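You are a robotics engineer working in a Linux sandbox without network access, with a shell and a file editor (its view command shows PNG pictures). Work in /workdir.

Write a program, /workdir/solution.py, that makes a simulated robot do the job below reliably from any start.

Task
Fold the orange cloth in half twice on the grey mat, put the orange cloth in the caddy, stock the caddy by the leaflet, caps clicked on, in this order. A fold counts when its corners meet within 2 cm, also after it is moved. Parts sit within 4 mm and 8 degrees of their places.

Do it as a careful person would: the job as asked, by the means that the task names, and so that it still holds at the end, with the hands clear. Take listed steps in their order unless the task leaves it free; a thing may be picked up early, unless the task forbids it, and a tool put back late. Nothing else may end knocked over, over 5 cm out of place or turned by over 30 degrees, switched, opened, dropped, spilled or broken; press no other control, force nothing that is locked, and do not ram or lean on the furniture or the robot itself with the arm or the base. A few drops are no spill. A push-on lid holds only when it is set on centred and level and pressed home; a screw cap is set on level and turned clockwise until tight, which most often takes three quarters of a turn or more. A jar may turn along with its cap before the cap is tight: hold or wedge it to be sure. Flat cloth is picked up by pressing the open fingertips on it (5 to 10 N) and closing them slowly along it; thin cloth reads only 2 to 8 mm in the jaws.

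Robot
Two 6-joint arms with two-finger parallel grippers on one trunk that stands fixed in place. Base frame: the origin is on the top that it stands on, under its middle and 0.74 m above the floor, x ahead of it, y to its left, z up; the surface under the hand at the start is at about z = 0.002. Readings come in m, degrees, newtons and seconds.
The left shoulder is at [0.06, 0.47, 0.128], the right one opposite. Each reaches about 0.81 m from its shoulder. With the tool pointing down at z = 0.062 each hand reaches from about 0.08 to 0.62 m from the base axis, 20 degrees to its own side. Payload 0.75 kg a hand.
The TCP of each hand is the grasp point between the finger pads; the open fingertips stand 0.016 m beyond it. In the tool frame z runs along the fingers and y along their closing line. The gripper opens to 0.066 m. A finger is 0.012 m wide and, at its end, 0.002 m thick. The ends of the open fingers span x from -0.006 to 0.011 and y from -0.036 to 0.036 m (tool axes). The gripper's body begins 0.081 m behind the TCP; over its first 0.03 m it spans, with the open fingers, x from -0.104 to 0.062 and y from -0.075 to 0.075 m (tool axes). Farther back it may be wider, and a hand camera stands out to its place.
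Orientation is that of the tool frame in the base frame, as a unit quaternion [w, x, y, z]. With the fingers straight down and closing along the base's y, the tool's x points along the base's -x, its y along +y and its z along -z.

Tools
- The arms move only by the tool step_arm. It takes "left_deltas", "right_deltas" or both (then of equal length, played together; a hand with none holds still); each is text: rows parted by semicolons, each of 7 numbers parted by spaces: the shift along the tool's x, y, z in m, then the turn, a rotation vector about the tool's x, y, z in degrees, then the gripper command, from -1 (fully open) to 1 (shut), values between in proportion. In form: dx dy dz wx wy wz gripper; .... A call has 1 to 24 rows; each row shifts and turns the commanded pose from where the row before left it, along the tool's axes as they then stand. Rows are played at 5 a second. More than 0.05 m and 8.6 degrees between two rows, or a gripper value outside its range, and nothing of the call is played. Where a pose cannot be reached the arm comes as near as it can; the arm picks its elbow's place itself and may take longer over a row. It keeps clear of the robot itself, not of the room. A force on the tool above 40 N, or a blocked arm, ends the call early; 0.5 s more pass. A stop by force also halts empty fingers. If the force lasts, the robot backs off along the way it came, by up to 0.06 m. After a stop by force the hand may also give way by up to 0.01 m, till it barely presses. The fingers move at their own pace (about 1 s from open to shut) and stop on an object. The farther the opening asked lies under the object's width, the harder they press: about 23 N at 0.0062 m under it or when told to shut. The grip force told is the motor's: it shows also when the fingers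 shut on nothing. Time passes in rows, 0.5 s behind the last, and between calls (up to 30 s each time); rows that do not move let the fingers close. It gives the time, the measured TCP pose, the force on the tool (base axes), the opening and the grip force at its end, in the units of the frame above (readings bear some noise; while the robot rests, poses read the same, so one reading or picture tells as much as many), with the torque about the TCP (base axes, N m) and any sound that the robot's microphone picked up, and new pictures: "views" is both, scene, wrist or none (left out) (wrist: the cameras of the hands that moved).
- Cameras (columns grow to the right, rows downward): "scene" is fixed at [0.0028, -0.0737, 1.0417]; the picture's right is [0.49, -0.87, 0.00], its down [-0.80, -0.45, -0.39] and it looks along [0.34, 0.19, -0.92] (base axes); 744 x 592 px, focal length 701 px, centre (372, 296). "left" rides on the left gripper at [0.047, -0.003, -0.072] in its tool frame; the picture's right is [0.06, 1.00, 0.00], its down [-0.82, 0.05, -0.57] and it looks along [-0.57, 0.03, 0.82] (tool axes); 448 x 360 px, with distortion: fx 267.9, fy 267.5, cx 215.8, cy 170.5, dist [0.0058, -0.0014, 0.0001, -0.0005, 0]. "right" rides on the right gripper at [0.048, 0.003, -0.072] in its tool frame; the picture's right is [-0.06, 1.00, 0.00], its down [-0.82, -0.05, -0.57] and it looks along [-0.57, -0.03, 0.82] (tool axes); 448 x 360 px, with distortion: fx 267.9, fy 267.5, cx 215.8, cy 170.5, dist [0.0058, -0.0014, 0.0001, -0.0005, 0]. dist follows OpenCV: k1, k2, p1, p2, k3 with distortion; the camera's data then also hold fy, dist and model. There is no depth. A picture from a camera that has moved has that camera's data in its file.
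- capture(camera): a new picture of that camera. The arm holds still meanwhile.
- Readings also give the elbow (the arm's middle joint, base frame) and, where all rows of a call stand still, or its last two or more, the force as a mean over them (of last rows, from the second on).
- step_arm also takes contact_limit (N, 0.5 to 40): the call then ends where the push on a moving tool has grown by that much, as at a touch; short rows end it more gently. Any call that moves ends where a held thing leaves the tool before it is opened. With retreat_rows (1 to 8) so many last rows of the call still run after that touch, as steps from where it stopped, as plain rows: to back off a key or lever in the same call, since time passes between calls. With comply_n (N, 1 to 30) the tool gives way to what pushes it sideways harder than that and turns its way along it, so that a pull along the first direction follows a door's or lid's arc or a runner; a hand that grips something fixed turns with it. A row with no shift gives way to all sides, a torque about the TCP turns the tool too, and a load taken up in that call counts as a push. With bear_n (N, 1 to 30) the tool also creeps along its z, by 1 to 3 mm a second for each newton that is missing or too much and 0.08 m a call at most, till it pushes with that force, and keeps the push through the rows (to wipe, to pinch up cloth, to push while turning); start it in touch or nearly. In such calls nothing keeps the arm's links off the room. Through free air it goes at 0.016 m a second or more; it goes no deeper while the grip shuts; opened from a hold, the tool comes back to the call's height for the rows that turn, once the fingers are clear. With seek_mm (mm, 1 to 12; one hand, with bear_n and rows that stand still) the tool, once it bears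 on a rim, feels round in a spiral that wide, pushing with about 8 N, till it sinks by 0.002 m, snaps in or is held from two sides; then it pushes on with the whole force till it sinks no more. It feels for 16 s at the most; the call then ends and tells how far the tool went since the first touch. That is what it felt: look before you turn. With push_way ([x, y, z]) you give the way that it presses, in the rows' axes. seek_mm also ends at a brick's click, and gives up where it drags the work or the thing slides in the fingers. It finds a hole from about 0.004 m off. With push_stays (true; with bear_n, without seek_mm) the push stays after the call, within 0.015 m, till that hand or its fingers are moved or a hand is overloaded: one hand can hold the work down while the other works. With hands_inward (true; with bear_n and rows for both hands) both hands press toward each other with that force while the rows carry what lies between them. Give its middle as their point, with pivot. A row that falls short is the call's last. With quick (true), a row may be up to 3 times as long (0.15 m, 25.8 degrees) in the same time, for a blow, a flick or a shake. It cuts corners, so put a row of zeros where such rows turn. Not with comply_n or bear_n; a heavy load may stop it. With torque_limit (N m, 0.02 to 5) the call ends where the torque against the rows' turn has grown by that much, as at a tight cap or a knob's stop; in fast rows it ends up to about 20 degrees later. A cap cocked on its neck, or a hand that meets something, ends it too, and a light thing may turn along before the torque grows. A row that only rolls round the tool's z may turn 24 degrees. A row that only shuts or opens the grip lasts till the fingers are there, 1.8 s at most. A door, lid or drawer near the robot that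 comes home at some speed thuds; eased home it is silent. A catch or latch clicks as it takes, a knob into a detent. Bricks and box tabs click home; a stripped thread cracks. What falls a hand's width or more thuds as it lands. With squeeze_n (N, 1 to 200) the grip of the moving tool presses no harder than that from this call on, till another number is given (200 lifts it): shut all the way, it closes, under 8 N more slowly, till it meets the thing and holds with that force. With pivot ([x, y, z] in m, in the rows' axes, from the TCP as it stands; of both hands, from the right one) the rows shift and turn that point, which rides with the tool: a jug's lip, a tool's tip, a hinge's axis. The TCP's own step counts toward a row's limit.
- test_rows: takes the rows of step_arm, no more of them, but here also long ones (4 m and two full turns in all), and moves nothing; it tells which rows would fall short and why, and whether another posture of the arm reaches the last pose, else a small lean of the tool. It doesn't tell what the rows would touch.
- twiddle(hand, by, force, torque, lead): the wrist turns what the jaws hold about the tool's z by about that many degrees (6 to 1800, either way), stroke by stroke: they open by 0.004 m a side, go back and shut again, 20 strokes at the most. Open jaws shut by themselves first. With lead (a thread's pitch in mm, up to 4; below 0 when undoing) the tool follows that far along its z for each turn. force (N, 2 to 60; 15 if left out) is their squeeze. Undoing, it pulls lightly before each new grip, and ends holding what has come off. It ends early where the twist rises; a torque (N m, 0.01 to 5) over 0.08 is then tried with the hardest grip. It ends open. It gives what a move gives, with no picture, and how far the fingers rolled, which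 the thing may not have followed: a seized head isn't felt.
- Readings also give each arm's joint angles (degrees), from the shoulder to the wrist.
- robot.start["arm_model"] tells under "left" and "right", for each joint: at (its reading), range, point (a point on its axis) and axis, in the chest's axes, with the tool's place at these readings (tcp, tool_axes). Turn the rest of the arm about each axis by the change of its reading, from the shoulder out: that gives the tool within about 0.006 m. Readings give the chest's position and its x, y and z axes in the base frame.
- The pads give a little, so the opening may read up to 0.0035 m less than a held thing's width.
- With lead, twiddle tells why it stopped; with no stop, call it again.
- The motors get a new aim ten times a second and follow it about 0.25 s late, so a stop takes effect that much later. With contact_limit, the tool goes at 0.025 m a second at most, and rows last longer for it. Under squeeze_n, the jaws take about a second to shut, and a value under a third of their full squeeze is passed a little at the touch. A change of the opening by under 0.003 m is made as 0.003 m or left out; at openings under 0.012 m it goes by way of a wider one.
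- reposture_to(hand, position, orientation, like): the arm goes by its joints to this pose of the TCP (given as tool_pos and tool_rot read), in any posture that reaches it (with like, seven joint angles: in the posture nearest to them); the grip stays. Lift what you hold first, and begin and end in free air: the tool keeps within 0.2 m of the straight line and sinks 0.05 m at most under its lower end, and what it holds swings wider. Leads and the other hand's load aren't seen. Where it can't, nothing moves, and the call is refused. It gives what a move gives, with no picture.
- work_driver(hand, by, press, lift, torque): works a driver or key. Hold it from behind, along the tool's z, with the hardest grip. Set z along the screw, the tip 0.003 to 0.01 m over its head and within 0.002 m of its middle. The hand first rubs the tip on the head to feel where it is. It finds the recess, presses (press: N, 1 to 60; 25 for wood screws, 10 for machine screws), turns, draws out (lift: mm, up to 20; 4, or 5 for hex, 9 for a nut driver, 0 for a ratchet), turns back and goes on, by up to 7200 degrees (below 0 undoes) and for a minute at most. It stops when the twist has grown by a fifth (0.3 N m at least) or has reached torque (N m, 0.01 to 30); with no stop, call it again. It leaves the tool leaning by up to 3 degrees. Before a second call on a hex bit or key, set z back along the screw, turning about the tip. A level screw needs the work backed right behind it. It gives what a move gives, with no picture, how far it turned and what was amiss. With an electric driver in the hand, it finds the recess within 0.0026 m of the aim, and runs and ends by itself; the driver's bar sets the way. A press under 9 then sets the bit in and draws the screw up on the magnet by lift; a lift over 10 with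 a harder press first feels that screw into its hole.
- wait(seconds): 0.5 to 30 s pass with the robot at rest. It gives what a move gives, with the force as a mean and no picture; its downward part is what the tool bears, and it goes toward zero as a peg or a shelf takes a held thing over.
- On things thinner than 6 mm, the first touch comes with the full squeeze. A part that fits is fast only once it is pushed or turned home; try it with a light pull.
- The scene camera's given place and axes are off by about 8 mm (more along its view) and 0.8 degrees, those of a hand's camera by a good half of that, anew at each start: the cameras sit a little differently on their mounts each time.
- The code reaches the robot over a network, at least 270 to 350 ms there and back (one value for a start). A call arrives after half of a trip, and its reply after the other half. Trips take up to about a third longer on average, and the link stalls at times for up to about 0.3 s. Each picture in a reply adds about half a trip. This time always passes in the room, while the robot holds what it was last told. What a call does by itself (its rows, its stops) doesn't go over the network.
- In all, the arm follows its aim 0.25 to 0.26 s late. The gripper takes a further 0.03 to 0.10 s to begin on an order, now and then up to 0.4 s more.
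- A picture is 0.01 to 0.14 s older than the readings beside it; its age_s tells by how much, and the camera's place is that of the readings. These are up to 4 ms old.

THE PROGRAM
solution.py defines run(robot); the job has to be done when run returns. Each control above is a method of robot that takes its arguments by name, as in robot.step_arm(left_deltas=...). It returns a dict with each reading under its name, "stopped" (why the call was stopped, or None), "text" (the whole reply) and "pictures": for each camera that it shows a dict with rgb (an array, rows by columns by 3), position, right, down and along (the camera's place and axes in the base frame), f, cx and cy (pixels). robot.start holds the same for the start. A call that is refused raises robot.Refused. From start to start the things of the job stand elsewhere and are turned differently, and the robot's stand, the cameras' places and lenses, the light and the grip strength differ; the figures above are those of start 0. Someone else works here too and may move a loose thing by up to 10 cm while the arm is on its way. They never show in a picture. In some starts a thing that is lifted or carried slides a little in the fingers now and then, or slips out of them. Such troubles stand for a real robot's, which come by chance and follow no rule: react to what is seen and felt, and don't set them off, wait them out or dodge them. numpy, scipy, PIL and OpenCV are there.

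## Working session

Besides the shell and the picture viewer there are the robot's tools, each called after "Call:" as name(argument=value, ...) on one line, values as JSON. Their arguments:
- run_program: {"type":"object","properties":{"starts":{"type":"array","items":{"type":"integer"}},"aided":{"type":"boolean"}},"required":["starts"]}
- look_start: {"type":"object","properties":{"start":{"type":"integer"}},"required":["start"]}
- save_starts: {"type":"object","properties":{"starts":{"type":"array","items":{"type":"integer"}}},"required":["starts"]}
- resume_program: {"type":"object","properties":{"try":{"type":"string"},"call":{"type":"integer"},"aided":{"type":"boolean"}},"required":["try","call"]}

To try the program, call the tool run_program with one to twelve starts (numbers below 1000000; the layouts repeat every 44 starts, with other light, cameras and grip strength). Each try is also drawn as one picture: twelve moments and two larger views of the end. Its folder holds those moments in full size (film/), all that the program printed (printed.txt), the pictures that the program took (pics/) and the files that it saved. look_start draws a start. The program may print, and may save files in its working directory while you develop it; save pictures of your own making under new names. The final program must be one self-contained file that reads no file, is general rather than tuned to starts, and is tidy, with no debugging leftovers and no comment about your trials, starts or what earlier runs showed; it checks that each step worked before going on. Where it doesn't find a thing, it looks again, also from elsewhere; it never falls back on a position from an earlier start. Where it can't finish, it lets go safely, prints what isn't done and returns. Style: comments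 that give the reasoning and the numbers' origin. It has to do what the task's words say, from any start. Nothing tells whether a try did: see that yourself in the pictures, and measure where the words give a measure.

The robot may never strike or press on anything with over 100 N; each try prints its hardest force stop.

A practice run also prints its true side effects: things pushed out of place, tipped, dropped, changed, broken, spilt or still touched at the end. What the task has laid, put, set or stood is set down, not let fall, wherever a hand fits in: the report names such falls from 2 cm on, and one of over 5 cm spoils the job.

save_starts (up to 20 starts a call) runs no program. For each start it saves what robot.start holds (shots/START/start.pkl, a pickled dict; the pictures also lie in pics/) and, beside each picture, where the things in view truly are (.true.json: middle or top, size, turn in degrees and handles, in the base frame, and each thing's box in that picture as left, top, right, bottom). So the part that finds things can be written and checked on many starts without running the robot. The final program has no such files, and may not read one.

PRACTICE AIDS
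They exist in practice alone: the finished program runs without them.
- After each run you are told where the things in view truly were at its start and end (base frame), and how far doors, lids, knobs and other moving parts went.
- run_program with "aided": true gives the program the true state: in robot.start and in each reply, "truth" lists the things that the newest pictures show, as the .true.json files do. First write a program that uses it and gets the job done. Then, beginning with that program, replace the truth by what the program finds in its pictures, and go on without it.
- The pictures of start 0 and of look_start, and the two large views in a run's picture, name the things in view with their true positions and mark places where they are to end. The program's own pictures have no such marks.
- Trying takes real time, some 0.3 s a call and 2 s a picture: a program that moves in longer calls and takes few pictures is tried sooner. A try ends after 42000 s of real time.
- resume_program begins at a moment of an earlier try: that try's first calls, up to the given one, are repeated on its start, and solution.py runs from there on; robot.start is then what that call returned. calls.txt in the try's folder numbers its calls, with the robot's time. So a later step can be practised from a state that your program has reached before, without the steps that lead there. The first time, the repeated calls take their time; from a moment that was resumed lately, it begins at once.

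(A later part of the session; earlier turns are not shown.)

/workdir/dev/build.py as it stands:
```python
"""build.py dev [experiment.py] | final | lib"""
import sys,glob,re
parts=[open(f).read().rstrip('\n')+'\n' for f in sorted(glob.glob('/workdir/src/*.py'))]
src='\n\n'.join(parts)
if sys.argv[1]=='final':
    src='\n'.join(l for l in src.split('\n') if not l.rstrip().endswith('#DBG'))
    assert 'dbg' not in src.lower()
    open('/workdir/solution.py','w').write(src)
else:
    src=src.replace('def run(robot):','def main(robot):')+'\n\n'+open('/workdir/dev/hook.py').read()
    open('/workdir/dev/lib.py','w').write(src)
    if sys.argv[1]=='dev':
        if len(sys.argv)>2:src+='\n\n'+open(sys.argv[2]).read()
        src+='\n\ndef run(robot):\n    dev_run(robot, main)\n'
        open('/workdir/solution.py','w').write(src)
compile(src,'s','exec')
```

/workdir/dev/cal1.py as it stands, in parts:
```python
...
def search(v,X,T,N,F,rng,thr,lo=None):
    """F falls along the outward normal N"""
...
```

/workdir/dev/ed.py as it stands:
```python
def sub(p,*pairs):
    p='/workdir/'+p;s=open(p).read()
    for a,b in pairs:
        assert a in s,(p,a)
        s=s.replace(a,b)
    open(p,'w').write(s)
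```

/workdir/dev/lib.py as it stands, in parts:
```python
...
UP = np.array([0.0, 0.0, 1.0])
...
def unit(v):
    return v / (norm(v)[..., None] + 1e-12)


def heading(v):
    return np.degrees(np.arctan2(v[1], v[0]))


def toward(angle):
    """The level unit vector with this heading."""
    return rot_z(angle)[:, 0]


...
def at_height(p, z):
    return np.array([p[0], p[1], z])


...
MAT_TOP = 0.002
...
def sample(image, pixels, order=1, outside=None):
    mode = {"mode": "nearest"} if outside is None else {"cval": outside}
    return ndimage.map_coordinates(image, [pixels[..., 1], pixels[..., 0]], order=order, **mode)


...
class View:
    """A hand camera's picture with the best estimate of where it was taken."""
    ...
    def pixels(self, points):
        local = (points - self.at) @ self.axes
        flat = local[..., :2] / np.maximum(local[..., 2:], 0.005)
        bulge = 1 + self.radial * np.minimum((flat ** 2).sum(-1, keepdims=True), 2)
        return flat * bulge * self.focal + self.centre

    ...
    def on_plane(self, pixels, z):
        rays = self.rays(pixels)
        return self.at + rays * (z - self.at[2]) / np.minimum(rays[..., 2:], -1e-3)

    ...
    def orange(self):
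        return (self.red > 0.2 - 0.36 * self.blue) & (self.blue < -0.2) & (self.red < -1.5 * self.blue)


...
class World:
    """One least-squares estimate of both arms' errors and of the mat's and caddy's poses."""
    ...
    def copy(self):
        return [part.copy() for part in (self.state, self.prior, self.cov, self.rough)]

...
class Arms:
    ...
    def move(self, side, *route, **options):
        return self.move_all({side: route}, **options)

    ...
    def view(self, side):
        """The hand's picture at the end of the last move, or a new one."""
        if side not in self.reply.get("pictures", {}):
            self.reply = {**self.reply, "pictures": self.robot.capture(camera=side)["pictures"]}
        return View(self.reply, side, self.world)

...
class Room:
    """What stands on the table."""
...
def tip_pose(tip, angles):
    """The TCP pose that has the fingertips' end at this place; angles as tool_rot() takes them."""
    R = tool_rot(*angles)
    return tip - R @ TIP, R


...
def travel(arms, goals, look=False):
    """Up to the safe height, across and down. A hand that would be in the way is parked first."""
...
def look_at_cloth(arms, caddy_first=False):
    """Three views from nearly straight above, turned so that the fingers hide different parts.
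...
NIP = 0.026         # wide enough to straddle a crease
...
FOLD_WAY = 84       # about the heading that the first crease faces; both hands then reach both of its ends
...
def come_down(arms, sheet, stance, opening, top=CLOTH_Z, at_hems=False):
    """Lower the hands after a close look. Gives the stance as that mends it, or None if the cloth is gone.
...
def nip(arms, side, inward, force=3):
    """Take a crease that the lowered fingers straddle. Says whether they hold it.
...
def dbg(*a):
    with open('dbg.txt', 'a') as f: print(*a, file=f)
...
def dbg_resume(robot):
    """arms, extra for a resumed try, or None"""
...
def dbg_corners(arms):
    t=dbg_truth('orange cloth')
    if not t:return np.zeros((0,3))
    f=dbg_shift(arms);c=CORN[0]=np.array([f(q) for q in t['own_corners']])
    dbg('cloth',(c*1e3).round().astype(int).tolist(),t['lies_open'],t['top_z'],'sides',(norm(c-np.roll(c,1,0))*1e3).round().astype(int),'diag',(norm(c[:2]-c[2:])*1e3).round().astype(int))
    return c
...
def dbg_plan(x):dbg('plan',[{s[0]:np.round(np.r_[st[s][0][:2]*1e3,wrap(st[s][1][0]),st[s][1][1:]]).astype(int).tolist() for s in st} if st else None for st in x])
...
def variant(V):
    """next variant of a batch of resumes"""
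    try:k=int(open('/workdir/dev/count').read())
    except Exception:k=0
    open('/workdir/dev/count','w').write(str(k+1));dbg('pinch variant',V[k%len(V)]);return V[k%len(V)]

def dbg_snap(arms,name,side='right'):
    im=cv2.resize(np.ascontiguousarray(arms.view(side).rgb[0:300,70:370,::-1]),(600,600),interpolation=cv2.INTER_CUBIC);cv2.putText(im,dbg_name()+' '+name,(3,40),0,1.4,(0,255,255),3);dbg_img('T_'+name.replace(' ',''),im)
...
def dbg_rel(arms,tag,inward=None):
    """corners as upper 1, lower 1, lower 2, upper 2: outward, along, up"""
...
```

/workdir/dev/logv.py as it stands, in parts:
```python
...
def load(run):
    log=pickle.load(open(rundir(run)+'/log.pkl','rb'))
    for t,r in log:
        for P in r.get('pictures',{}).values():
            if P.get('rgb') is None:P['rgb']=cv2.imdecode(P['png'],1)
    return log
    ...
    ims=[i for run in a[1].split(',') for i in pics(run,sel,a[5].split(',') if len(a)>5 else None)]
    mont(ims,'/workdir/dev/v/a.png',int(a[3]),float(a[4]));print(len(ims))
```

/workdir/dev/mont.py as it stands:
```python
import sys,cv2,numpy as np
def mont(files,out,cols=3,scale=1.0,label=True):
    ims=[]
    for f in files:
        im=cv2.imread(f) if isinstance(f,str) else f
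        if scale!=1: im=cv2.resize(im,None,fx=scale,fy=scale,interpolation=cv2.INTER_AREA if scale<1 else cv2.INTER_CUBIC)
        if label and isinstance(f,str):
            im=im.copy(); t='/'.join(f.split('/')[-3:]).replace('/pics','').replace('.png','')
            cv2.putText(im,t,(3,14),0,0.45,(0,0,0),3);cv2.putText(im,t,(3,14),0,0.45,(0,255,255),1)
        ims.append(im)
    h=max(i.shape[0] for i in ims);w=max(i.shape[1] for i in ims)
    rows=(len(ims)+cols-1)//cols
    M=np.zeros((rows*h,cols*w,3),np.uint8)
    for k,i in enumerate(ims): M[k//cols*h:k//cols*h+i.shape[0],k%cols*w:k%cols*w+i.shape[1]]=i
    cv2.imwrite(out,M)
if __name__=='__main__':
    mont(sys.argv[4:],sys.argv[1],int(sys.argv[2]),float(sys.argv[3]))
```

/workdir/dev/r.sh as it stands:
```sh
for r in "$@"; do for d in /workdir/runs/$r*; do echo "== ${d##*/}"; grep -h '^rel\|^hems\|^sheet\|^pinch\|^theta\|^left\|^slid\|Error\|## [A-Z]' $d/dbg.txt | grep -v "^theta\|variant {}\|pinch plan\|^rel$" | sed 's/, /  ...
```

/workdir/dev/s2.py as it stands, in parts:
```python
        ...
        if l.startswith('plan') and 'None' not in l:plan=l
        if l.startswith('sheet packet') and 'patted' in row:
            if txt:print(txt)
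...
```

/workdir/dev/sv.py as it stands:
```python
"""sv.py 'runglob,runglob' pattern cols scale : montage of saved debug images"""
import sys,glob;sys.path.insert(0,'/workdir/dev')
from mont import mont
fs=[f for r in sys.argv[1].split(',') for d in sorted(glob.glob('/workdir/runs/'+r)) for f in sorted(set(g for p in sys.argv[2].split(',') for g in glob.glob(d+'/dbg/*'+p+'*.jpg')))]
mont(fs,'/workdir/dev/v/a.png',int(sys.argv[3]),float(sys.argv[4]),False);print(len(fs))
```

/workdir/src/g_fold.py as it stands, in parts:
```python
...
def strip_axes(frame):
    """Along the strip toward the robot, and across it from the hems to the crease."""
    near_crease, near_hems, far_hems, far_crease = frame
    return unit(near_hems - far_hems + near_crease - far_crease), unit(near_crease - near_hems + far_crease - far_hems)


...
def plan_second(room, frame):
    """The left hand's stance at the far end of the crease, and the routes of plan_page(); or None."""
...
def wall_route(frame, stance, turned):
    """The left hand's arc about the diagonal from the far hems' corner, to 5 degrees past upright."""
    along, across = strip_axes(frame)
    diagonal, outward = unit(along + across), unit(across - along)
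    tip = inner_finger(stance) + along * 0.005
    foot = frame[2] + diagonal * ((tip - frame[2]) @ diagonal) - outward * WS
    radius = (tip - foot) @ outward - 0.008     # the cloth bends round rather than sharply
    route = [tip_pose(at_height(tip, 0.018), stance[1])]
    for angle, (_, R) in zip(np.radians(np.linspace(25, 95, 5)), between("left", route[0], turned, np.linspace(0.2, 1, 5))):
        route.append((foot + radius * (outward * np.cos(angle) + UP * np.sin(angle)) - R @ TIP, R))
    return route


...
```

```bash
cd /workdir && python dev/build.py lib >/dev/null; cat > dev/k1.py <<'E'
"""collect corner close-ups: k1.py out.pkl 'run*' ..."""
import sys,glob,pickle,re;sys.path.insert(0,'/workdir/dev')
from replay import *
out=[]
for g in sys.argv[2:]:
  for d in sorted(glob.glob('/workdir/runs/'+g)):
    run=d.split('/')[-1];log=load(run);txt=open(d+'/dbg.txt').read().split('\n')
    for i,l in enumerate(txt):
        m=re.match(r'saved (before|after) (\d+)',l)
        if not m:continue
        n=int(m[2]);k,wd,a,e=pickle.load(open(f'{d}/state_{m[1]}_{n}.pkl','rb'));w=World();vars(w).update(wd)
        c=np.array(eval(re.search(r'cloth (\[\[.*?\]\])',txt[i-1])[1]))/1e3
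        rs=[r for t,r in log[n-4:n+1] if '_end' in r and r['_end'][0]==m[1]]
        rel=[x for x in txt[:i] if x.startswith('rel ')][-1];rel=np.array(eval(rel.split(' ',2)[2]))/1e3
        p,h=rs[0]['_end'][1:3];u=-toward(h);v=np.cross(UP,u);q=np.c_[c@u,c@v,c[:,2]]
        best=min(itertools.permutations(range(4)),key=lambda o:np.std(q[list(o)]-rel,0).sum())
        c=c[list(best)][[2,3,0,1]]
        out.append(dict(run=run,tag=m[1],w=wd,rs=[{k:v for k,v in r.items() if k not in('truth','text')} for r in rs],c=c,p=p,h=h))
pickle.dump(out,open(sys.argv[1],'wb'));print(len(out))
E
python dev/k1.py dev/corner.pkl '128*'
cat > dev/k2.py <<'E'
import sys,pickle;sys.path.insert(0,'/workdir/dev')
from replay import *
D=pickle.load(open('/workdir/dev/corner.pkl','rb'));ims=[]
which=eval(sys.argv[1]);tag=sys.argv[2]
for d in D:
    if d['tag']!=tag:continue
    w=World();vars(w).update(d['w']);u=-toward(d['h']);v=np.cross(UP,u)
    for j in which:
        V=View(d['rs'][j],'right',w);cell=.0002;U,W=np.meshgrid(np.arange(-.05,.016,cell),np.arange(.036,-.014,-cell))
        P=at_height(d['p'],.006)+U[...,None]*u+W[...,None]*v;px=V.pixels(P).astype(np.float32)
        im=cv2.remap(np.ascontiguousarray(V.rgb[...,::-1]),px[...,0],px[...,1],cv2.INTER_CUBIC)
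        for k,q in enumerate(V.on_plane(V.pixels(d['c']),.006)-d['p']):
            cv2.circle(im,(int((q@u+.05)/cell),int((.036-q@v)/cell)),3,[(255,0,0),(255,255,0),(0,255,0),(255,255,255)][k],-1)
        cv2.putText(im,d['run'][9:]+' %d'%j,(3,20),0,.7,(0,255,255),2);ims.append(im)
mont(ims,'/workdir/dev/v/a.png',int(sys.argv[3]),float(sys.argv[4]))
E
python dev/k2.py '[0,1]' before 6 .8
```

```text
28
```

View /workdir/dev/v/a.png

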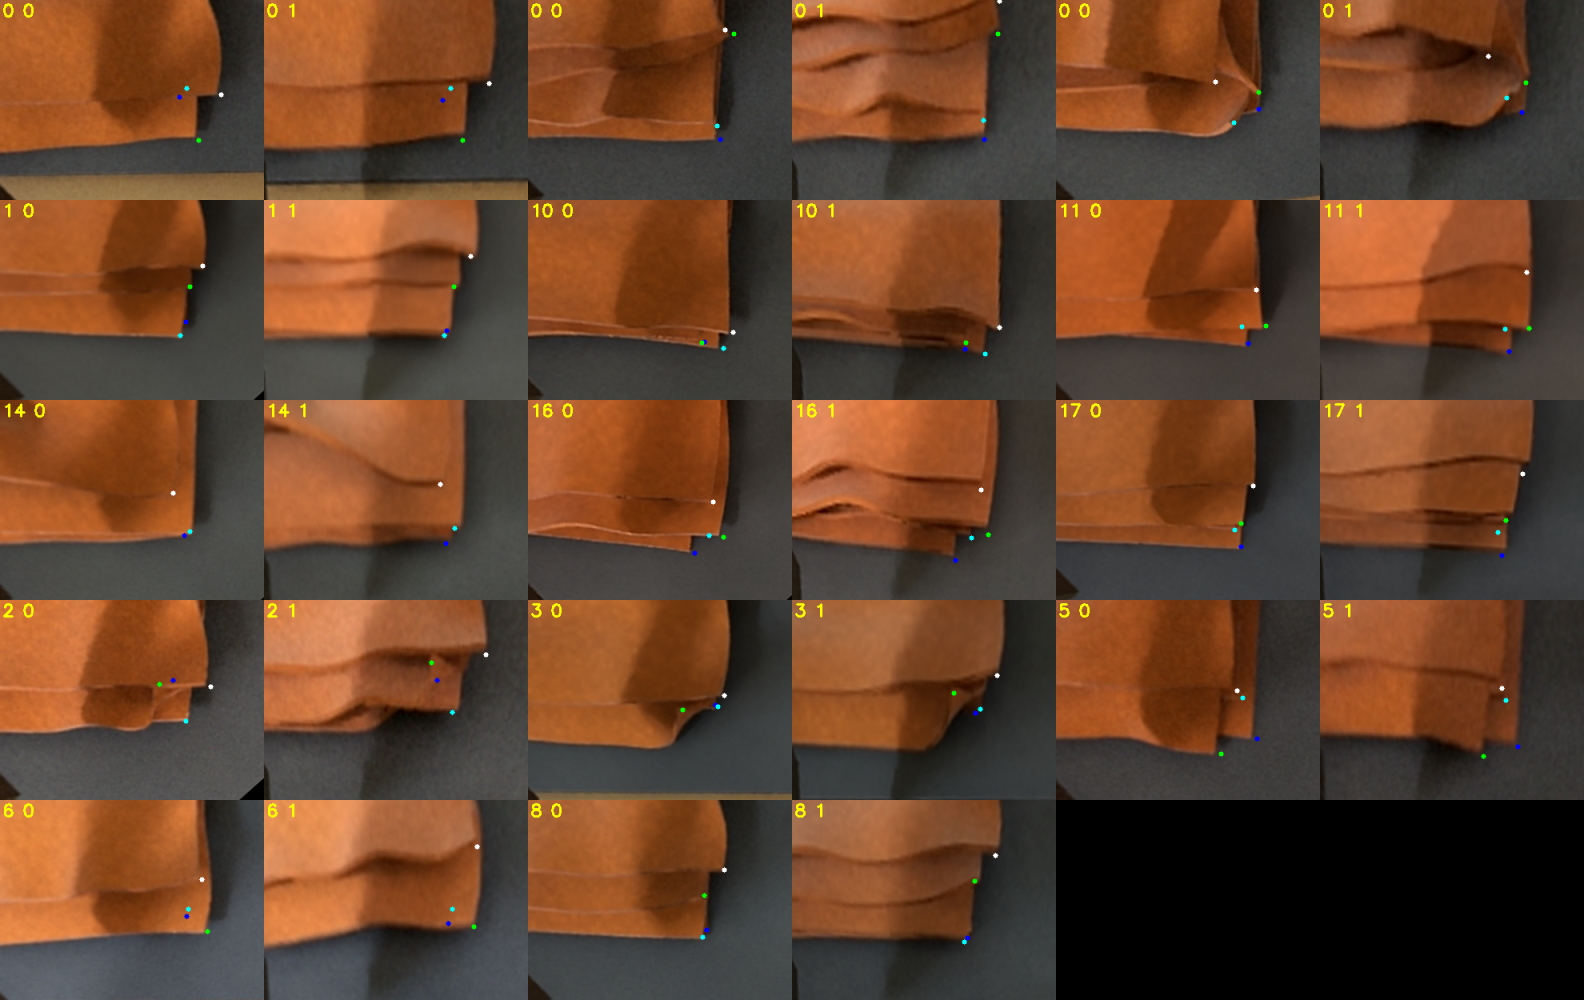

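```bash
cd /workdir && cat dev/x38.py; cat dev/x16.py; ls runs/128_start0/state_strip* runs/128_start6/state_strip*; sed -n 150,175p dev/hook.py | cut -c1-200; cat src/d_room.py
```

```text
def main(robot):
    globals().update(variant(VARS));MORE[0]=1
    arms,e=dbg_resume(robot);room=Room(arms.world)
    sh=look_at_cloth(arms);dbg_corners(arms)
    if sh.area>.8:fold_first(arms,room,sh);sh=look_at_cloth(arms);dbg_look(arms,sh,1)
    if sh.area>.4:fold_second(arms,room,sh);sh=look_at_cloth(arms);dbg_look(arms,sh,2);dbg_ends(arms,sh.frame(FOLD_WAY)[1:2],[FOLD_WAY-45],'free')
    if sh.area<.4:stow(arms,room,sh);sh=look_at_cloth(arms,True);dbg_look(arms,sh,3)
A=dict(WS=.003,CZ=.013,CI=.032,CO=.003,GU=.021,GV=.030,CS=.014,SA=8,SI=.015,WIDE_NIP=.05,SE=.078)
VARS=[A]
def main(robot):
    arms=Arms(robot,World());views=survey(arms);room=Room(arms.world);dbg_save('survey',arms)
    note_parts(room,[v for v in views if v.side=='left'][:6],list(PARTS));dbg('found',len(room.feet))
    fold_and_stow(arms,room)
runs/128_start0/state_strip_113.pkl
runs/128_start0/state_strip_308.pkl
runs/128_start0/state_strip_584.pkl
runs/128_start6/state_strip_106.pkl
        R=tool_rot(way,0);cam=at_height(p,.13)-toward(way)*.045;pose=cam-R@[.047,0,-.072],R;arms.jaws['right']=FULL_OPENING
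        if reachable('right',*pose):
            travel(arms,{'right':pose},look=True);dbg_snap(arms,tag);LOG[-1][1]['_end']=(tag,p,way)

def dbg_second(st,page):
    f=lambda R:'%d/%d'%(np.degrees(np.arcsin(R[0,2])),np.degrees(np.arcsin(R[1,2])))
    dbg('theta',st and [int(wrap(a)) for a in st['left'][1]],page and ' '.join(f(R) for _,R in page['left'])+' R '+f(page['right'][-1][1]))

MORE=[0]
def dbg_more(arms,tag,side='right'):
    if MORE[0]:
        if tag in('wall','o40'):dbg_rel(arms,tag)
        dbg_snap(arms,tag,side)
def dbg_trail(arms):
    if not MORE[0]:return
    arms.robot.capture(camera='scene');c=np.array(dbg_truth('orange cloth')['own_corners']);d=arms.tip('left')-c.mean(0);h=heading(d)
    c=c[REL['k']] if REL else c;f=(c[:2].mean(0)-c[2:].mean(0))@rot_z(h)
    dbg('pinch h%d m%d f%d,%d'%(h,1e3*norm(c[:,None]-c).max(),f[0]*1e3,f[1]*1e3))

def dbg_corner_views(arms,p,h,tag):
    for turn,lean,back,z in((-45,0,.04,.115),(-90,10,.095,.105),(0,10,.095,.105),(-45,10,.095,.105)):
        R=tool_rot(h+turn,lean);pose=at_height(p+toward(h-45)*.012,z)-toward(h+turn)*back-R@[.047,0,-.072],R;arms.jaws['right']=FULL_OPENING
        if reachable('right',*pose):
            arms.move('right',pose,look=True);dbg_snap(arms,tag);LOG[-1][1]['_end']=(tag,p,h,turn,back)
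    dbg_corners(arms);dbg_save(tag,arms)
def dbg_stroke(arms,room,sheet):
# ---------------------------------------------------------------------------------------------
# Keeping clear of things
# ---------------------------------------------------------------------------------------------


def box_points(low, high, spacing=0.014):
    ticks = [np.linspace(a, b, 2 + int((b - a) / spacing)) for a, b in zip(low, high)]
    grid = np.stack(np.meshgrid(*ticks), -1).reshape(-1, 3)
    return grid[((grid == low) | (grid == high)).any(1)]


def box_distance(points, low, high):
    beyond = np.maximum(low - points, points - high)
    return norm(np.maximum(beyond, 0)) + np.minimum(beyond.max(-1), 0)


def post_distance(points, foot, radius, height):
    """Distance from an upright cylinder."""
    out, up = norm(points[..., :2] - foot[:2]) - radius, points[..., 2] - foot[2] - height
    return np.hypot(np.maximum(out, 0), np.maximum(up, 0)) + np.minimum(np.maximum(out, up), 0)


# Pictures show the gripper's body as a cross within its stated box: the fingers' rail, a housing
# on a stalk, the camera opposite it, and the wrist behind them (tool frame).
HAND_BOXES = np.array([[[-0.035, -0.075, -0.125], [0.035, 0.075, -0.081]],
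                       [[-0.106, -0.027, -0.145], [-0.035, 0.027, -0.081]],
                       [[0.035, -0.013, -0.1], [0.064, 0.013, -0.065]],
                       [[-0.038, -0.038, -0.24], [0.038, 0.038, -0.125]]])
BODY_POINTS = np.vstack([box_points(*box) for box in HAND_BOXES])
FOREARM_RADIUS = 0.045


def finger_points(opening):
    """Points round both fingers, which widen from their ends as finger_lines() tells."""
    back = np.linspace(0, 0.09, 16)[:, None, None]
    across, out = np.linspace(0, 1, 5)[:, None], np.linspace(0, 1, 3)
    x = (0.0074 + 0.18 * back) * across + np.maximum(-0.0028 - 0.363 * back, -0.033) * (1 - across)
    y = opening / 2 + np.minimum(0.002 + 0.511 * back, 0.042) * out
    finger = np.stack(np.broadcast_arrays(x, y, TIP[2] - back), -1).reshape(-1, 3)
    return np.vstack([finger, finger * [1, -1, 1]])


def forearm_points(side, pose):
    elbow, wrist = forward(side, inverse(side, *pose))[2][2:4]
    return np.linspace(elbow, wrist, 9)


def hands_gap(poses):
    """The room between the two hands and their forearms."""
    gaps = []
    for side, other in itertools.permutations(poses):
        (p, R), (q, S) = poses[side], poses[other]
        for points, radius in ((p + BODY_POINTS[::2] @ R.T, 0), (forearm_points(side, (p, R)), FOREARM_RADIUS)):
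            gaps += [box_distance((points - q) @ S, *box).min() - radius for box in HAND_BOXES]
    left, right = (forearm_points(side, poses[side]) for side in SHOULDER)
    return min(*gaps, norm(left[:, None] - right).min() - 2 * FOREARM_RADIUS)


class Room:
    """What stands on the table."""

    def __init__(self, world):
        self.world = world
        self.feet, self.stocked = {}, {}    # of the parts: on the table, and in the caddy's frame

    def parts(self):
        return {**self.feet, **{name: self.world.point("caddy", own) for name, own in self.stocked.items()}}

    def on_table(self, p):
        """Whether a part can stand here: beside the caddy, short of the leaflet, within reach."""
        return (box_distance(self.world.own("caddy", p), BLOCK[0], TRAY[1]) > 0.003
                and -0.08 < p[0] < self.world.pose("mat")[0][0] + 0.21
                and 0.09 < norm((p - SHOULDER["left"])[:2]) < 0.68)

    def distance(self, points, skip=()):
        # The leaflet leans back by 36 degrees from about the mat's far edge, on the caddy's side.
        mat = self.world.pose("mat")[0]
        leaflet = np.maximum((mat[0] + 0.168 - points[:, 0]) * 0.81 + points[:, 2] * 0.59,
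                             mat[1] + 0.21 - points[:, 1])
        found = [leaflet, mat[0] + 0.36 - points[:, 0], post_distance(points, np.zeros(3), 0.045, 1)]
        found += [post_distance(points, shoulder, 0.075, 0.06) for shoulder in SHOULDER.values()]
        own = self.world.own("caddy", points)
        inside_tray = (TRAY_HALF - np.abs(own - TRAY_MIDDLE)[:, :2]).min(1)
        found += [box_distance(own, *BLOCK), np.maximum(box_distance(own, *TRAY), inside_tray)]
        for name, foot in self.parts().items():
            if name not in skip:
                found += [post_distance(points, foot, *post) for post in PARTS[name].posts]
        return np.min(found, 0)

    def clearance(self, pose, opening, skip=()):
        """The least room round the hand. The table counts only for what is not a finger."""
        p, R = pose
        body, fingers = p + BODY_POINTS @ R.T, p + finger_points(opening) @ R.T
        return min(body[:, 2].min(), self.distance(np.vstack([body, fingers]), skip).min())


def tip_pose(tip, angles):
    """The TCP pose that has the fingertips' end at this place; angles as tool_rot() takes them."""
    R = tool_rot(*angles)
    return tip - R @ TIP, R


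def strain(side, pose):
    """A cost, in the measure of degrees of tilt, that grows as the elbow straightens."""
    return 3 * max(0, 62 - inverse(side, *pose)[2]) if reachable(side, *pose) else np.inf


def wrist_roll(side, place):
    return inverse(side, *tip_pose(*place))[5]


def stances(room, side, choices, opening, rises=(0,), skip=(), most=30):
    """The usable ones among (cost, fingertip place, angles), best first, also when so much higher."""
    rated = [(cost + np.hypot(*angles[1:]) + max(strain(side, tip_pose(tip + UP * h, angles)) for h in rises),
              tip, angles) for cost, tip, angles in choices]
    usable = []
    for cost, tip, angles in sorted(rated, key=lambda choice: choice[0]):
        if cost == np.inf or len(usable) == most:
            break
        clear = min(room.clearance(tip_pose(tip + UP * h, angles), opening, skip) for h in rises)
        if clear > 0.008:
            usable.append((cost + 3000 * max(0, 0.022 - clear), tip, angles))
    return sorted(usable, key=lambda choice: choice[0])


def good_stances(room, choices, opening, rises=(0,)):
    """For one hand or two that leave each other room: {side: (fingertip place, angles)}, best first.

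    There is one for each way round that the wrists can be rolled.
    """
    each = [[(cost, place, wrist_roll(side, place) > 0)
             for cost, *place in stances(room, side, options, opening, rises, most=60)]
            for side, options in choices.items()]
    given = set()
    for together in sorted(itertools.product(*each), key=lambda pair: sum(choice[0] for choice in pair)):
        _, places, rolls = zip(*together)
        poses = {side: tip_pose(*place) for side, place in zip(choices, places)}
        if rolls not in given and (len(poses) == 1 or hands_gap(poses) > 0.02):
            given.add(rolls)
            yield dict(zip(choices, places))


def best_stance(room, choices, opening, rises=(0,)):
    return next(good_stances(room, choices, opening, rises), None)


def aloft(side, pose):
    """The pose lifted to the safe height, and drawn toward the shoulder if that overstretches the arm."""
    p, R = at_height(pose[0], max(pose[0][2], SAFE_Z)), pose[1]
    while inverse(side, p, R)[2] < 42:
        p = p + 0.005 * unit(at_height(SHOULDER[side] - p, 0))
    return p, R


def travel(arms, goals, look=False):
    """Up to the safe height, across and down. A hand that would be in the way is parked first."""
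    def routes(ends):
        return {side: [aloft(side, arms.pose(side)), aloft(side, end), end] for side, end in ends.items()}

    def roomy(ends):
        ways = {side: [arms.pose(side)] * 9 for side in SHOULDER}
        ways.update({side: between(side, *route[:2], np.linspace(0.2, 1, 8)) + route[2:]
                     for side, route in routes(ends).items()})
        return all(hands_gap(dict(zip(ways, poses))) > 0.015 for poses in zip(*ways.values()))

    if not roomy(goals):
        arms.move_all(routes(PARKED))
    return arms.move_all(routes(goals), look=look)
```

```bash
cd /workdir && python - <<'E'
import sys;sys.path.insert(0,'dev')
from ed import sub
sub('src/g_fold.py',('np.linspace(25, 95, 5)','np.linspace(25, WA, 5)'),('CJ=.06','CJ=.06;WA=95'))
E
cat > dev/x50.py <<'E'
def main(robot):
    globals().update(variant(VARS))
    arms,e=dbg_resume(robot);room=Room(arms.world)
    sheet=look_at_cloth(arms);dbg_corners(arms)
    frame = sheet.frame(FOLD_WAY) + UP * MAT_TOP
    along, across = strip_axes(frame)
    dbg_rel(arms, "start", heading(across))
    stance, page = plan_second(room, frame);dbg_plan([stance])
    arms.jaws["right"] = CJ
    travel(arms, {"right": tip_pose(at_height(frame[2]-unit(along+across)*.03, .1), (heading(along + across), 35, 0))})
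    come_down(arms, sheet, stance, NIP, 0.007);nip(arms, "left", toward(stance["left"][1][0] - 90));dbg_rel(arms,'nip')
    wall = wall_route(frame, stance["left"], page["left"][0])
    arms.move("left", wall[0], rest=1)
    for k,p in enumerate(wall[1:]):
        arms.move("left", p, step=0.01, rest=1);dbg_rel(arms,'w%d'%k);dbg_snap(arms,'w%d'%k)
VARS=[dict(WA=95)]
E
python dev/build.py dev dev/x50.py; echo 0 > dev/count
```

```text
(no output)
```

Call:
resume_program(try="128_start14", call=93, aided=true)

```text
start 14: the program ran to its end; ended at 347 s after 30 calls; force stops 0; side effects: screen cloth is still touched; picture: runs/129_start14/film.png
truly, at the start (base frame, m): orange cloth middle [0.43, -0.206, 0.019], its own corners [[0.321, -0.177, 0.003], [0.379, -0.245, 0.003], [0.508, -0.305, 0.003], [0.496, -0.087, 0.004]], 39% lying open; grey mat top [0.375, -0.145, 0.002], turned -90.0 degrees; caddy top [0.391, 0.095, 0.006], turned 175.0 degrees; white spray bottle middle [0.225, 0.374, 0.048], turned 158.0 degrees; red air blower middle [0.207, 0.256, 0.059], turned -168.0 degrees; yellow swab tube middle [0.145, 0.233, 0.039], turned -52.0 degrees; green putty pot middle [0.122, 0.07, 0.022], turned -161.0 degrees; blue bottle cap middle [0.506, 0.376, 0.015], turned -136.0 degrees; black tube cap middle [0.437, 0.395, 0.009], turned -132.0 degrees; green pot lid middle [0.277, 0.302, 0.008], turned -104.0 degrees; teal cleaning caddy middle [0.394, 0.126, 0.018], turned 175.0 degrees; leaflet middle [0.644, 0.285, 0.133], turned -90.0 degrees
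truly, at the end (base frame, m): orange cloth middle [0.335, -0.147, 0.015], its own corners [[0.207, -0.194, 0.012], [0.409, -0.236, 0.013], [0.479, -0.193, 0.009], [0.209, -0.192, 0.003]], 40% lying open; grey mat top [0.375, -0.145, 0.002], turned -90.0 degrees; caddy top [0.391, 0.095, 0.006], turned 175.0 degrees; white spray bottle middle [0.225, 0.374, 0.048], turned 158.0 degrees; red air blower middle [0.207, 0.256, 0.059], turned -168.0 degrees; yellow swab tube middle [0.145, 0.233, 0.039], turned -52.0 degrees; green putty pot middle [0.122, 0.07, 0.022], turned -161.0 degrees; blue bottle cap middle [0.506, 0.376, 0.015], turned -136.0 degrees; black tube cap middle [0.437, 0.395, 0.009], turned -132.0 degrees; green pot lid middle [0.277, 0.302, 0.008], turned -104.0 degrees; yellow data lead middle [0.33, -0.453, 0.002]; teal cleaning caddy middle [0.394, 0.126, 0.018], turned 175.0 degrees; blue data plug middle [0.451, -0.545, 0.004], turned 90.0 degrees; blue data plug middle [0.403, -0.545, 0.004], turned 90.0 degrees; yellow data plug middle [0.354, -0.545, 0.004], turned 90.0 degrees; red data lead middle [0.233, -0.453, 0.002]
```

Call:
resume_program(try="128_start6", call=106, aided=true)

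```text
start 6: the program ran to its end; ended at 396 s after 32 calls; force stops 0; side effects: screen cloth is still touched; picture: runs/130_start6/film.png
truly, at the start (base frame, m): orange cloth middle [0.42, -0.181, 0.022], its own corners [[0.317, -0.161, 0.005], [0.371, -0.217, 0.003], [0.516, -0.263, 0.003], [0.473, -0.078, 0.012]], 29% lying open; grey mat top [0.375, -0.145, 0.002], turned -90.0 degrees; caddy top [0.446, 0.2, 0.004], turned -90.0 degrees; white spray bottle middle [0.336, 0.458, 0.048], turned -20.0 degrees; red air blower middle [0.099, 0.003, 0.059], turned 16.0 degrees; yellow swab tube middle [0.244, 0.17, 0.039], turned -6.0 degrees; green putty pot middle [0.26, 0.397, 0.022], turned -80.0 degrees; blue bottle cap middle [0.395, 0.348, 0.015], turned -147.0 degrees; black tube cap middle [0.32, 0.375, 0.009], turned 156.0 degrees; green pot lid middle [0.157, 0.254, 0.008], turned 107.0 degrees; teal cleaning caddy middle [0.415, 0.2, 0.017], turned -90.0 degrees; leaflet middle [0.644, 0.285, 0.133], turned -90.0 degrees
truly, at the end (base frame, m): orange cloth middle [0.34, -0.045, 0.014], its own corners [[0.207, -0.091, 0.008], [0.477, -0.107, 0.018], [0.47, -0.124, 0.021], [0.21, -0.093, 0.016]], 39% lying open; grey mat top [0.375, -0.145, 0.002], turned -90.0 degrees; caddy top [0.446, 0.2, 0.004], turned -90.0 degrees; white spray bottle middle [0.336, 0.458, 0.048], turned -20.0 degrees; red air blower middle [0.099, 0.003, 0.059], turned 16.0 degrees; yellow swab tube middle [0.244, 0.17, 0.039], turned -6.0 degrees; green putty pot middle [0.26, 0.397, 0.022], turned -80.0 degrees; blue bottle cap middle [0.395, 0.348, 0.015], turned -147.0 degrees; black tube cap middle [0.32, 0.375, 0.009], turned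 156.0 degrees; green pot lid middle [0.157, 0.254, 0.008], turned 107.0 degrees; teal cleaning caddy middle [0.415, 0.2, 0.017], turned -90.0 degrees; yellow data lead middle [0.33, -0.453, 0.002]; leaflet middle [0.644, 0.285, 0.133], turned -90.0 degrees; blue data plug middle [0.451, -0.545, 0.004], turned 90.0 degrees; blue data plug middle [0.403, -0.545, 0.004], turned 90.0 degrees; red data lead middle [0.233, -0.453, 0.002]
```

```bash
cd /workdir && grep -h "^rel\|^plan\|Error" runs/129*/dbg.txt runs/130*/dbg.txt | cut -c1-150; python dev/sv.py '129*,130*' T_w 5 .5
```

```text
rel start [[3, 131, 3], [-1, 138, 4], [1, -138, 3], [5, -142, 12]]
plan [{'l': [475, -81, -15, 45, 0]}]
rel nip [[3, 131, 3], [-1, 138, 4], [1, -138, 3], [3, -140, 12]]
rel w0 [[-2, 132, 3], [-4, 139, 3], [1, -138, 3], [3, -140, 12]]
rel w1 [[-3, 132, 3], [-6, 137, 4], [1, -138, 3], [3, -140, 12]]
rel w2 [[-4, 132, 8], [-6, 137, 10], [1, -138, 3], [3, -140, 12]]
rel w3 [[-6, 126, 20], [-6, 133, 21], [1, -138, 3], [3, -140, 12]]
rel w4 [[25, 90, 35], [-18, 132, 9], [1, -138, 3], [3, -140, 12]]
rel start [[7, 141, 10], [-2, 138, 3], [2, -138, 8], [5, -135, 16]]
plan [{'l': [480, 22, -4, 20, -10]}]
rel nip [[8, 141, 10], [-2, 138, 3], [2, -138, 8], [4, -135, 16]]
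rel w0 [[6, 142, 9], [-2, 138, 3], [2, -138, 8], [4, -135, 16]]
rel w1 [[6, 141, 13], [-2, 138, 3], [2, -138, 8], [4, -135, 16]]
rel w2 [[8, 137, 18], [-3, 138, 4], [2, -138, 8], [4, -135, 16]]
rel w3 [[12, 132, 20], [-3, 138, 9], [2, -138, 8], [4, -135, 16]]
rel w4 [[20, 124, 20], [2, 132, 19], [2, -138, 8], [4, -135, 16]]
10
```

View /workdir/dev/v/a.png

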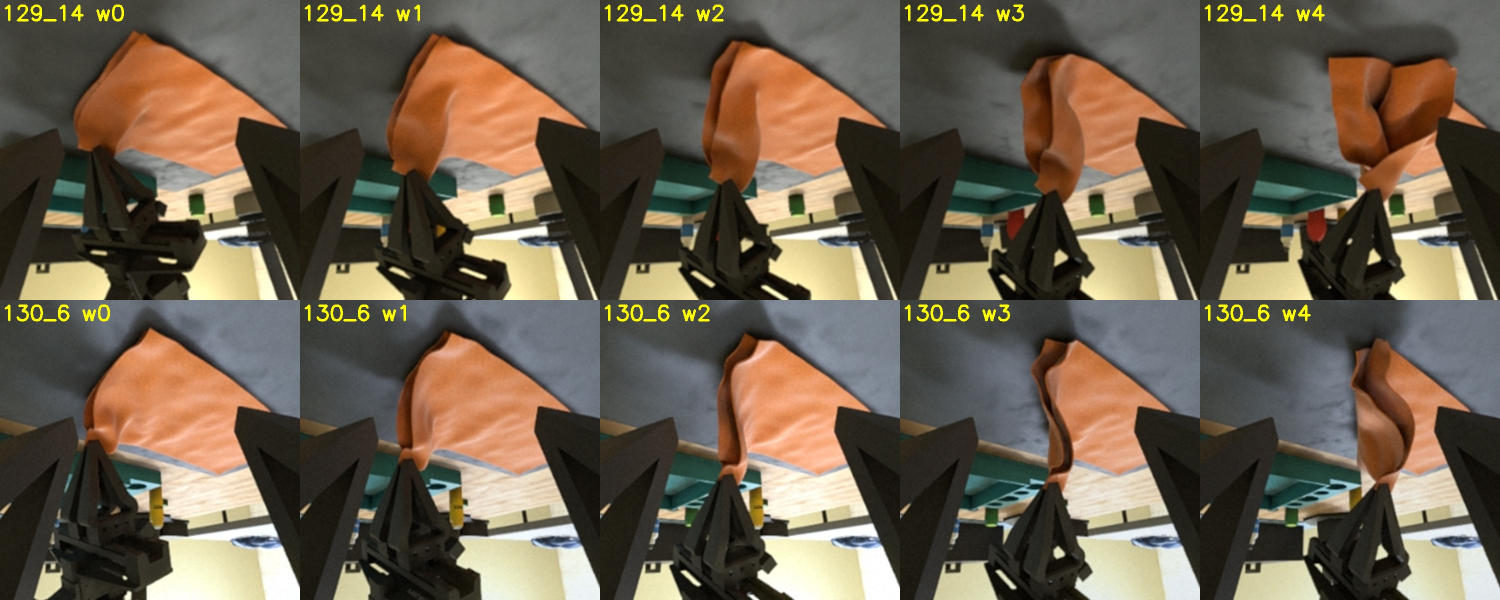

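```bash
cd /workdir && cat > dev/k3.py <<'E'
import sys,pickle;sys.path.insert(0,'/workdir/dev')
from replay import *
D=pickle.load(open(sys.argv[1] if len(sys.argv)>1 else '/workdir/dev/corner.pkl','rb'));ims=[]
J=int(sys.argv[2]) if len(sys.argv)>2 else 1
Z=.011;cell=.0004
def top_edge(view,corner,along,across):
    ins,back=np.arange(.04,-.02,-cell),np.arange(-.02,.045,cell)
    P=at_height(corner,Z)+ins[:,None,None]*across-back[:,None]*along
    px=view.pixels(P);light=sample(view.light,px);orange=sample(view.orange(),px,0,False)>0
    inside=ndimage.binary_erosion(ndimage.binary_fill_holes(orange),iterations=3,border_value=1)
    sm=ndimage.gaussian_filter(light,(2,.7))
    dark=(np.roll(sm,-4,1)-sm)            # brighter behind
    dark=np.where(inside&np.roll(inside,-4,1),dark,0);dark[:,-4:]=0
    n=int(np.median(inside[:,(back>.012)&(back<.035)].sum(0)))-5
    resp=np.clip(dark,0,.15)[max(n-70,0):n]
    score=resp[0].copy();froms=[]
    for r in resp[1:]:
        opts=np.array([np.roll(score,k)-.03*abs(k) for k in(-1,0,1)]);froms.append(opts.argmax(0)-1);score=opts.max(0)+r
    score/=len(resp)
    peaks=np.flatnonzero((score==ndimage.maximum_filter1d(score,7))&(score>TH))
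    paths=[]
    for k in peaks:
        p=[k]
        for f in froms[::-1]:p.append(p[-1]-f[p[-1]])
        p=np.array(p[::-1]);paths.append((p,resp[np.arange(len(p)),p][-20:].mean(),score[k]))
    paths=[p for p in paths if p[1]>TH2]
    return paths,back,ins,n,px
TH=.05;TH2=.04;E=[]
for d in D:
    w=World();vars(w).update(d['w']);u=-toward(d['h']);v=np.cross(UP,u)
    if len(d['rs'])<=J:continue
    V=View(d['rs'][J],'right',w);paths,back,ins,n,px=top_edge(V,d['p'],-v,-u)
    px=px.astype(np.float32);im=cv2.remap(np.ascontiguousarray(V.rgb[...,::-1]),px[...,0],px[...,1],cv2.INTER_CUBIC)
    im=cv2.resize(np.ascontiguousarray(im.transpose(1,0,2)[::-1]),None,fx=2,fy=2)
    for p,a,b in paths:
        for i in range(0,len(p),5):cv2.circle(im,(2*(n-len(p)+i),2*(len(back)-1-p[i])),1,(255,0,0),-1)
    q=V.on_plane(V.pixels(d['c']),Z)-d['p'];cv2.circle(im,(int((q[3]@u+.04)/cell*2),int((.045-q[3]@v)/cell*2)),3,(255,255,255),-1)
    e=back[paths[-1][0][-1]] if paths else np.nan
    print(d['run'],d['tag'],'est %.1f app %.1f true %.1f z %.0f'%(e*1e3,q[3]@v*1e3,(d['c'][3]-d['p'])@v*1e3,d['c'][3,2]*1e3),[(round(back[p[-1]]*1e3),round(a*100),round(b*100)) for p,a,b in paths])
    E.append((e-q[3]@v,e-(d['c'][3]-d['p'])@v))
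    cv2.putText(im,d['run'][9:],(3,20),0,.7,(0,255,255),2);ims.append(im)
E=np.array(E)*1e3;print(np.nanmean(E,0),np.nanstd(E,0))
mont(ims,'/workdir/dev/v/a.png',8,.6)
E
python dev/k3.py
```

```text
128_start0 before est 11.2 app 10.0 true 11.0 z 10 [(-1, 5, 10), (11, 15, 15)]
128_start0 after est 6.4 app 5.1 true 7.0 z 9 [(6, 15, 15)]
128_start0 before est 29.2 app 29.4 true 24.4 z 15 [(4, 13, 14), (29, 15, 15)]
128_start0 after est 20.0 app 20.5 true 20.5 z 11 [(3, 9, 13), (20, 15, 15)]
128_start0 before est 18.0 app 16.3 true 12.9 z 14 [(6, 15, 14), (18, 12, 14)]
128_start0 after est 15.6 app 14.4 true 8.0 z 17 [(5, 15, 14), (16, 10, 13)]
128_start1 before est 17.2 app 16.2 true 18.5 z 9 [(-2, 7, 13), (10, 9, 12), (17, 15, 15)]
128_start1 after est 13.6 app 13.3 true 15.5 z 9 [(-2, 7, 13), (14, 15, 15)]
128_start10 before est 0.8 app -0.5 true 2.3 z 8 [(1, 15, 15)]
128_start10 after est -1.2 app -3.3 true -0.7 z 8 [(-1, 15, 15)]
128_start11 before est 14.0 app 12.7 true 11.7 z 12 [(0, 15, 15), (14, 15, 15)]
128_start11 after est 9.6 app 8.7 true 7.7 z 12 [(-3, 14, 14), (10, 15, 15)]
128_start14 before est 10.4 app 9.5 true 11.7 z 9 [(0, 15, 14), (10, 11, 12)]
128_start14 after est 5.2 app 4.8 true 6.8 z 9 [(0, 9, 13), (5, 14, 14)]
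128_start16 before est 10.8 app 8.4 true 9.4 z 10 [(1, 15, 13), (11, 14, 15)]
128_start16 after est 5.2 app 3.5 true 5.4 z 9 [(0, 14, 14), (5, 15, 14)]
128_start17 before est 15.2 app 12.0 true 13.1 z 10 [(3, 10, 13), (15, 15, 15)]
128_start17 after est 11.2 app 9.1 true 11.2 z 9 [(2, 8, 13), (11, 15, 15)]
128_start2 before est 17.2 app 16.8 true 11.3 z 16 [(5, 8, 13), (17, 15, 15)]
128_start2 after est 19.2 app 20.2 true 10.3 z 20 [(5, 8, 13), (19, 15, 14)]
128_start3 before est 12.0 app 11.8 true 9.6 z 13 [(12, 15, 15)]
128_start3 after est 42.8 app 8.7 true 6.6 z 13 [(-20, 7, 5), (8, 15, 15), (43, 10, 6)]
128_start5 before est 13.2 app 8.7 true 12.9 z 7 [(-3, 11, 12), (11, 10, 13), (13, 10, 13)]Traceback (most recent call last):
  File "/workdir/dev/k3.py", line 32, in <module>
    V=View(d['rs'][J],'right',w);paths,back,ins,n,px=top_edge(V,d['p'],-v,-u)
                                                     ~~~~~~~~^^^^^^^^^^^^^^^^
  File "/workdir/dev/k3.py", line 24, in top_edge
    for f in froms[::-1]:p.append(p[-1]-f[p[-1]])
                                        ~^^^^^^^
IndexError: index 163 is out of bounds for axis 0 with size 163
```

View /workdir/dev/v/a.png

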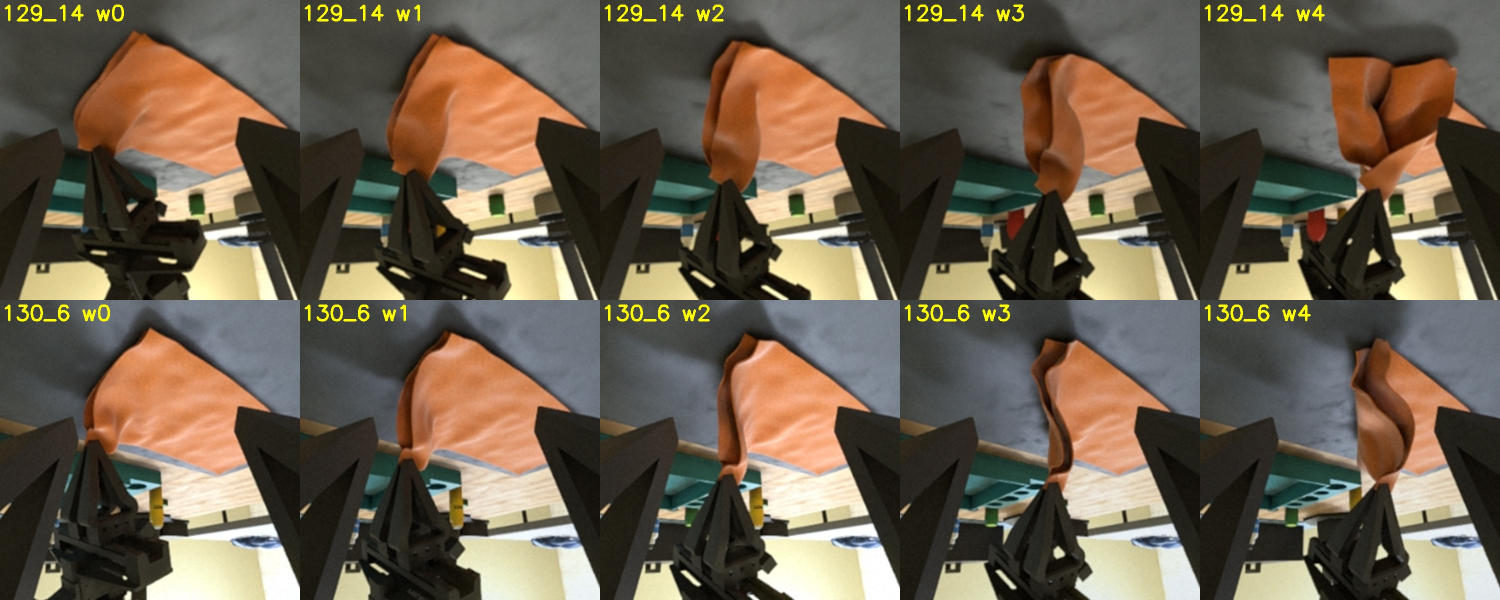

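```bash
cd /workdir && cat > dev/k3.py <<'E'
import sys,pickle;sys.path.insert(0,'/workdir/dev')
from replay import *
D=pickle.load(open(sys.argv[1] if len(sys.argv)>1 else '/workdir/dev/corner.pkl','rb'));ims=[]
Z=.011
def end_edges(view,corner,along,across,TH):
    inward,back=np.arange(-.02,.04,.001),np.arange(-.022,.04,.0005)
    px=view.pixels(at_height(corner,Z)+inward[:,None,None]*across-back[:,None]*along)
    cloth=ndimage.binary_fill_holes(sample(view.orange(),px,0,False)>0)
    first=np.argmax(cloth[:,back>.02].mean(1)>.9)
    rows=slice(first+5,first+20)
    light=ndimage.gaussian_filter(sample(view.light,px),(1,.5))[rows];cloth=cloth[rows]
    steps=(light[:,3:]-light[:,:-3]>TH)&cloth[:,3:]
    outline=np.median(back[cloth.argmax(1)])
    top=np.median(back[len(back)-4-steps[:,::-1].argmax(1)][steps.any(1)])
    return outline,top,steps.any(1).mean()
for TH in(.1,.14,.18,.22):
  E=[]
  for d in D:
    w=World();vars(w).update(d['w']);u=-toward(d['h']);v=np.cross(UP,u)
    V=View(d['rs'][1],'right',w);o,e,s=end_edges(V,d['p'],-v,-u,TH)
    q=V.on_plane(V.pixels(d['c']),Z)-d['p'];t=(d['c']-d['p'])@v
    E.append((e-q[3]@v,e-t[3],o-t.min(),s/1e3))
  E=np.array(E)*1e3;print(TH,E.mean(0).round(1),E.std(0).round(1),E[:,0].round().astype(int).tolist())
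print(E[:,2].round().astype(int).tolist())
E
python dev/k3.py; grep -h "^sheet packet" runs/1[012]*/dbg.txt | sed 's/sheet packet //; s/unseen.*//' | awk '{print $NF, $0}' | sort -n | awk '$1>=19 || $2<0.262' | cut -d' ' -f2- | tr '\n' ';'
```

```text
0.1 [ 2.   2.6 -4.6  1. ] [2.3 2.8 1.3 0. ] [1, 2, -2, 0, 4, 3, 4, 3, 4, 6, 2, 3, 1, 0, 4, 3, 5, 3, 2, -1, -1, -2, 5, 5, -1, -1, 3, 2]
0.14 [ 1.8  2.4 -4.6  1. ] [2.2 2.7 1.3 0. ] [1, 1, -2, 0, 3, 3, 3, 3, 4, 6, 2, 2, 1, 0, 3, 3, 5, 3, 2, -2, -1, -2, 4, 5, -1, -1, 3, 2]
0.18 [ 1.7  2.2 -4.6  1. ] [2.3 2.7 1.3 0. ] [1, 1, -2, -1, 3, 3, 3, 3, 4, 6, 2, 2, 1, 0, 3, 3, 5, 3, 2, -2, -1, -3, 4, 5, -1, -2, 3, 2]
0.22 [ 1.5  2.  -4.6  1. ] [2.3 2.7 1.3 0. ] [1, 1, -3, -1, 3, 3, 3, 2, 4, 5, 2, 2, 1, 0, 3, 2, 4, 3, 2, -2, -1, -3, 4, 5, -2, -2, 2, 2]
[-4, -4, -5, -4, -4, -3, -5, -5, -5, -4, -6, -6, -7, -7, -4, -5, -6, -6, -2, -2, -6, -5, -3, -3, -4, -4, -6, -6]
0.259 [138, 143, 148, 134] [0, 4, 10, 2] MIS 13 ;0.270 [143, 139, 146, 145] [0, 2, 7, 1] MIS 19 ;0.281 [143, 146, 146, 149] [3, 4, 6, 3] MIS 19 ;0.275 [148, 142, 143, 148] [9, 1, 7, 4] MIS 20 ;0.279 [142, 145, 143, 152] [1, 3, 4, 3] MIS 20 ;0.283 [152, 153, 146, 142] [2, 15, 5, 3] MIS 20 ;0.289 [144, 152, 149, 153] [1, 2, 13, 4] MIS 20 ;0.283 [155, 143, 144, 149] [2, 12, 6, 2] MIS 21 ;0.291 [152, 147, 148, 150] [3, 11, 6, 3] MIS 21 ;0.266 [149, 115, 144, 172] [13, 1, 3, 3] MIS 23 ;0.262 [139, 141, 151, 139] [6, 2, 6, 15] MIS 25 ;0.273 [144, 141, 148, 146] [1, 3, 7, 3] MIS 25 ;0.284 [149, 157, 146, 147] [2, 18, 8, 2] MIS 32 ;0.270 [146, 126, 143, 159] [4, 1, 5, 5] MIS 33 ;0.245 [141, 129, 150, 129] [2, 3, 7, 6] MIS 50 ;0.239 [142, 129, 144, 126] [2, 2, 7, 2] MIS 68 ;0.269 [150, 137, 146, 151] [26, 10, 4, 3] MIS 136 ;0.511 [142, 286, 137, 277] [0, 6, 4, 5] MIS 278 ;0.533 [138, 284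, 148, 283] [1, 5, 7, 1] MIS 278 ;0.534 [138, 284, 149, 283] [1, 5, 7, 0] MIS 278 ;0.534 [138, 285, 148, 283] [2, 5, 7, 0] MIS 278 ;0.512 [142, 287, 136, 277] [1, 6, 5, 2] MIS 279 ;0.535 [140, 285, 147, 285] [3, 8, 4, 2] MIS 279 ;0.536 [140, 285, 147, 285] [3, 8, 4, 2] MIS 279 ;0.536 [140, 285, 147, 285] [4, 8, 4, 2] MIS 279 ;0.524 [142, 284, 149, 273] [4, 5, 16, 3] MIS 280 ;
```

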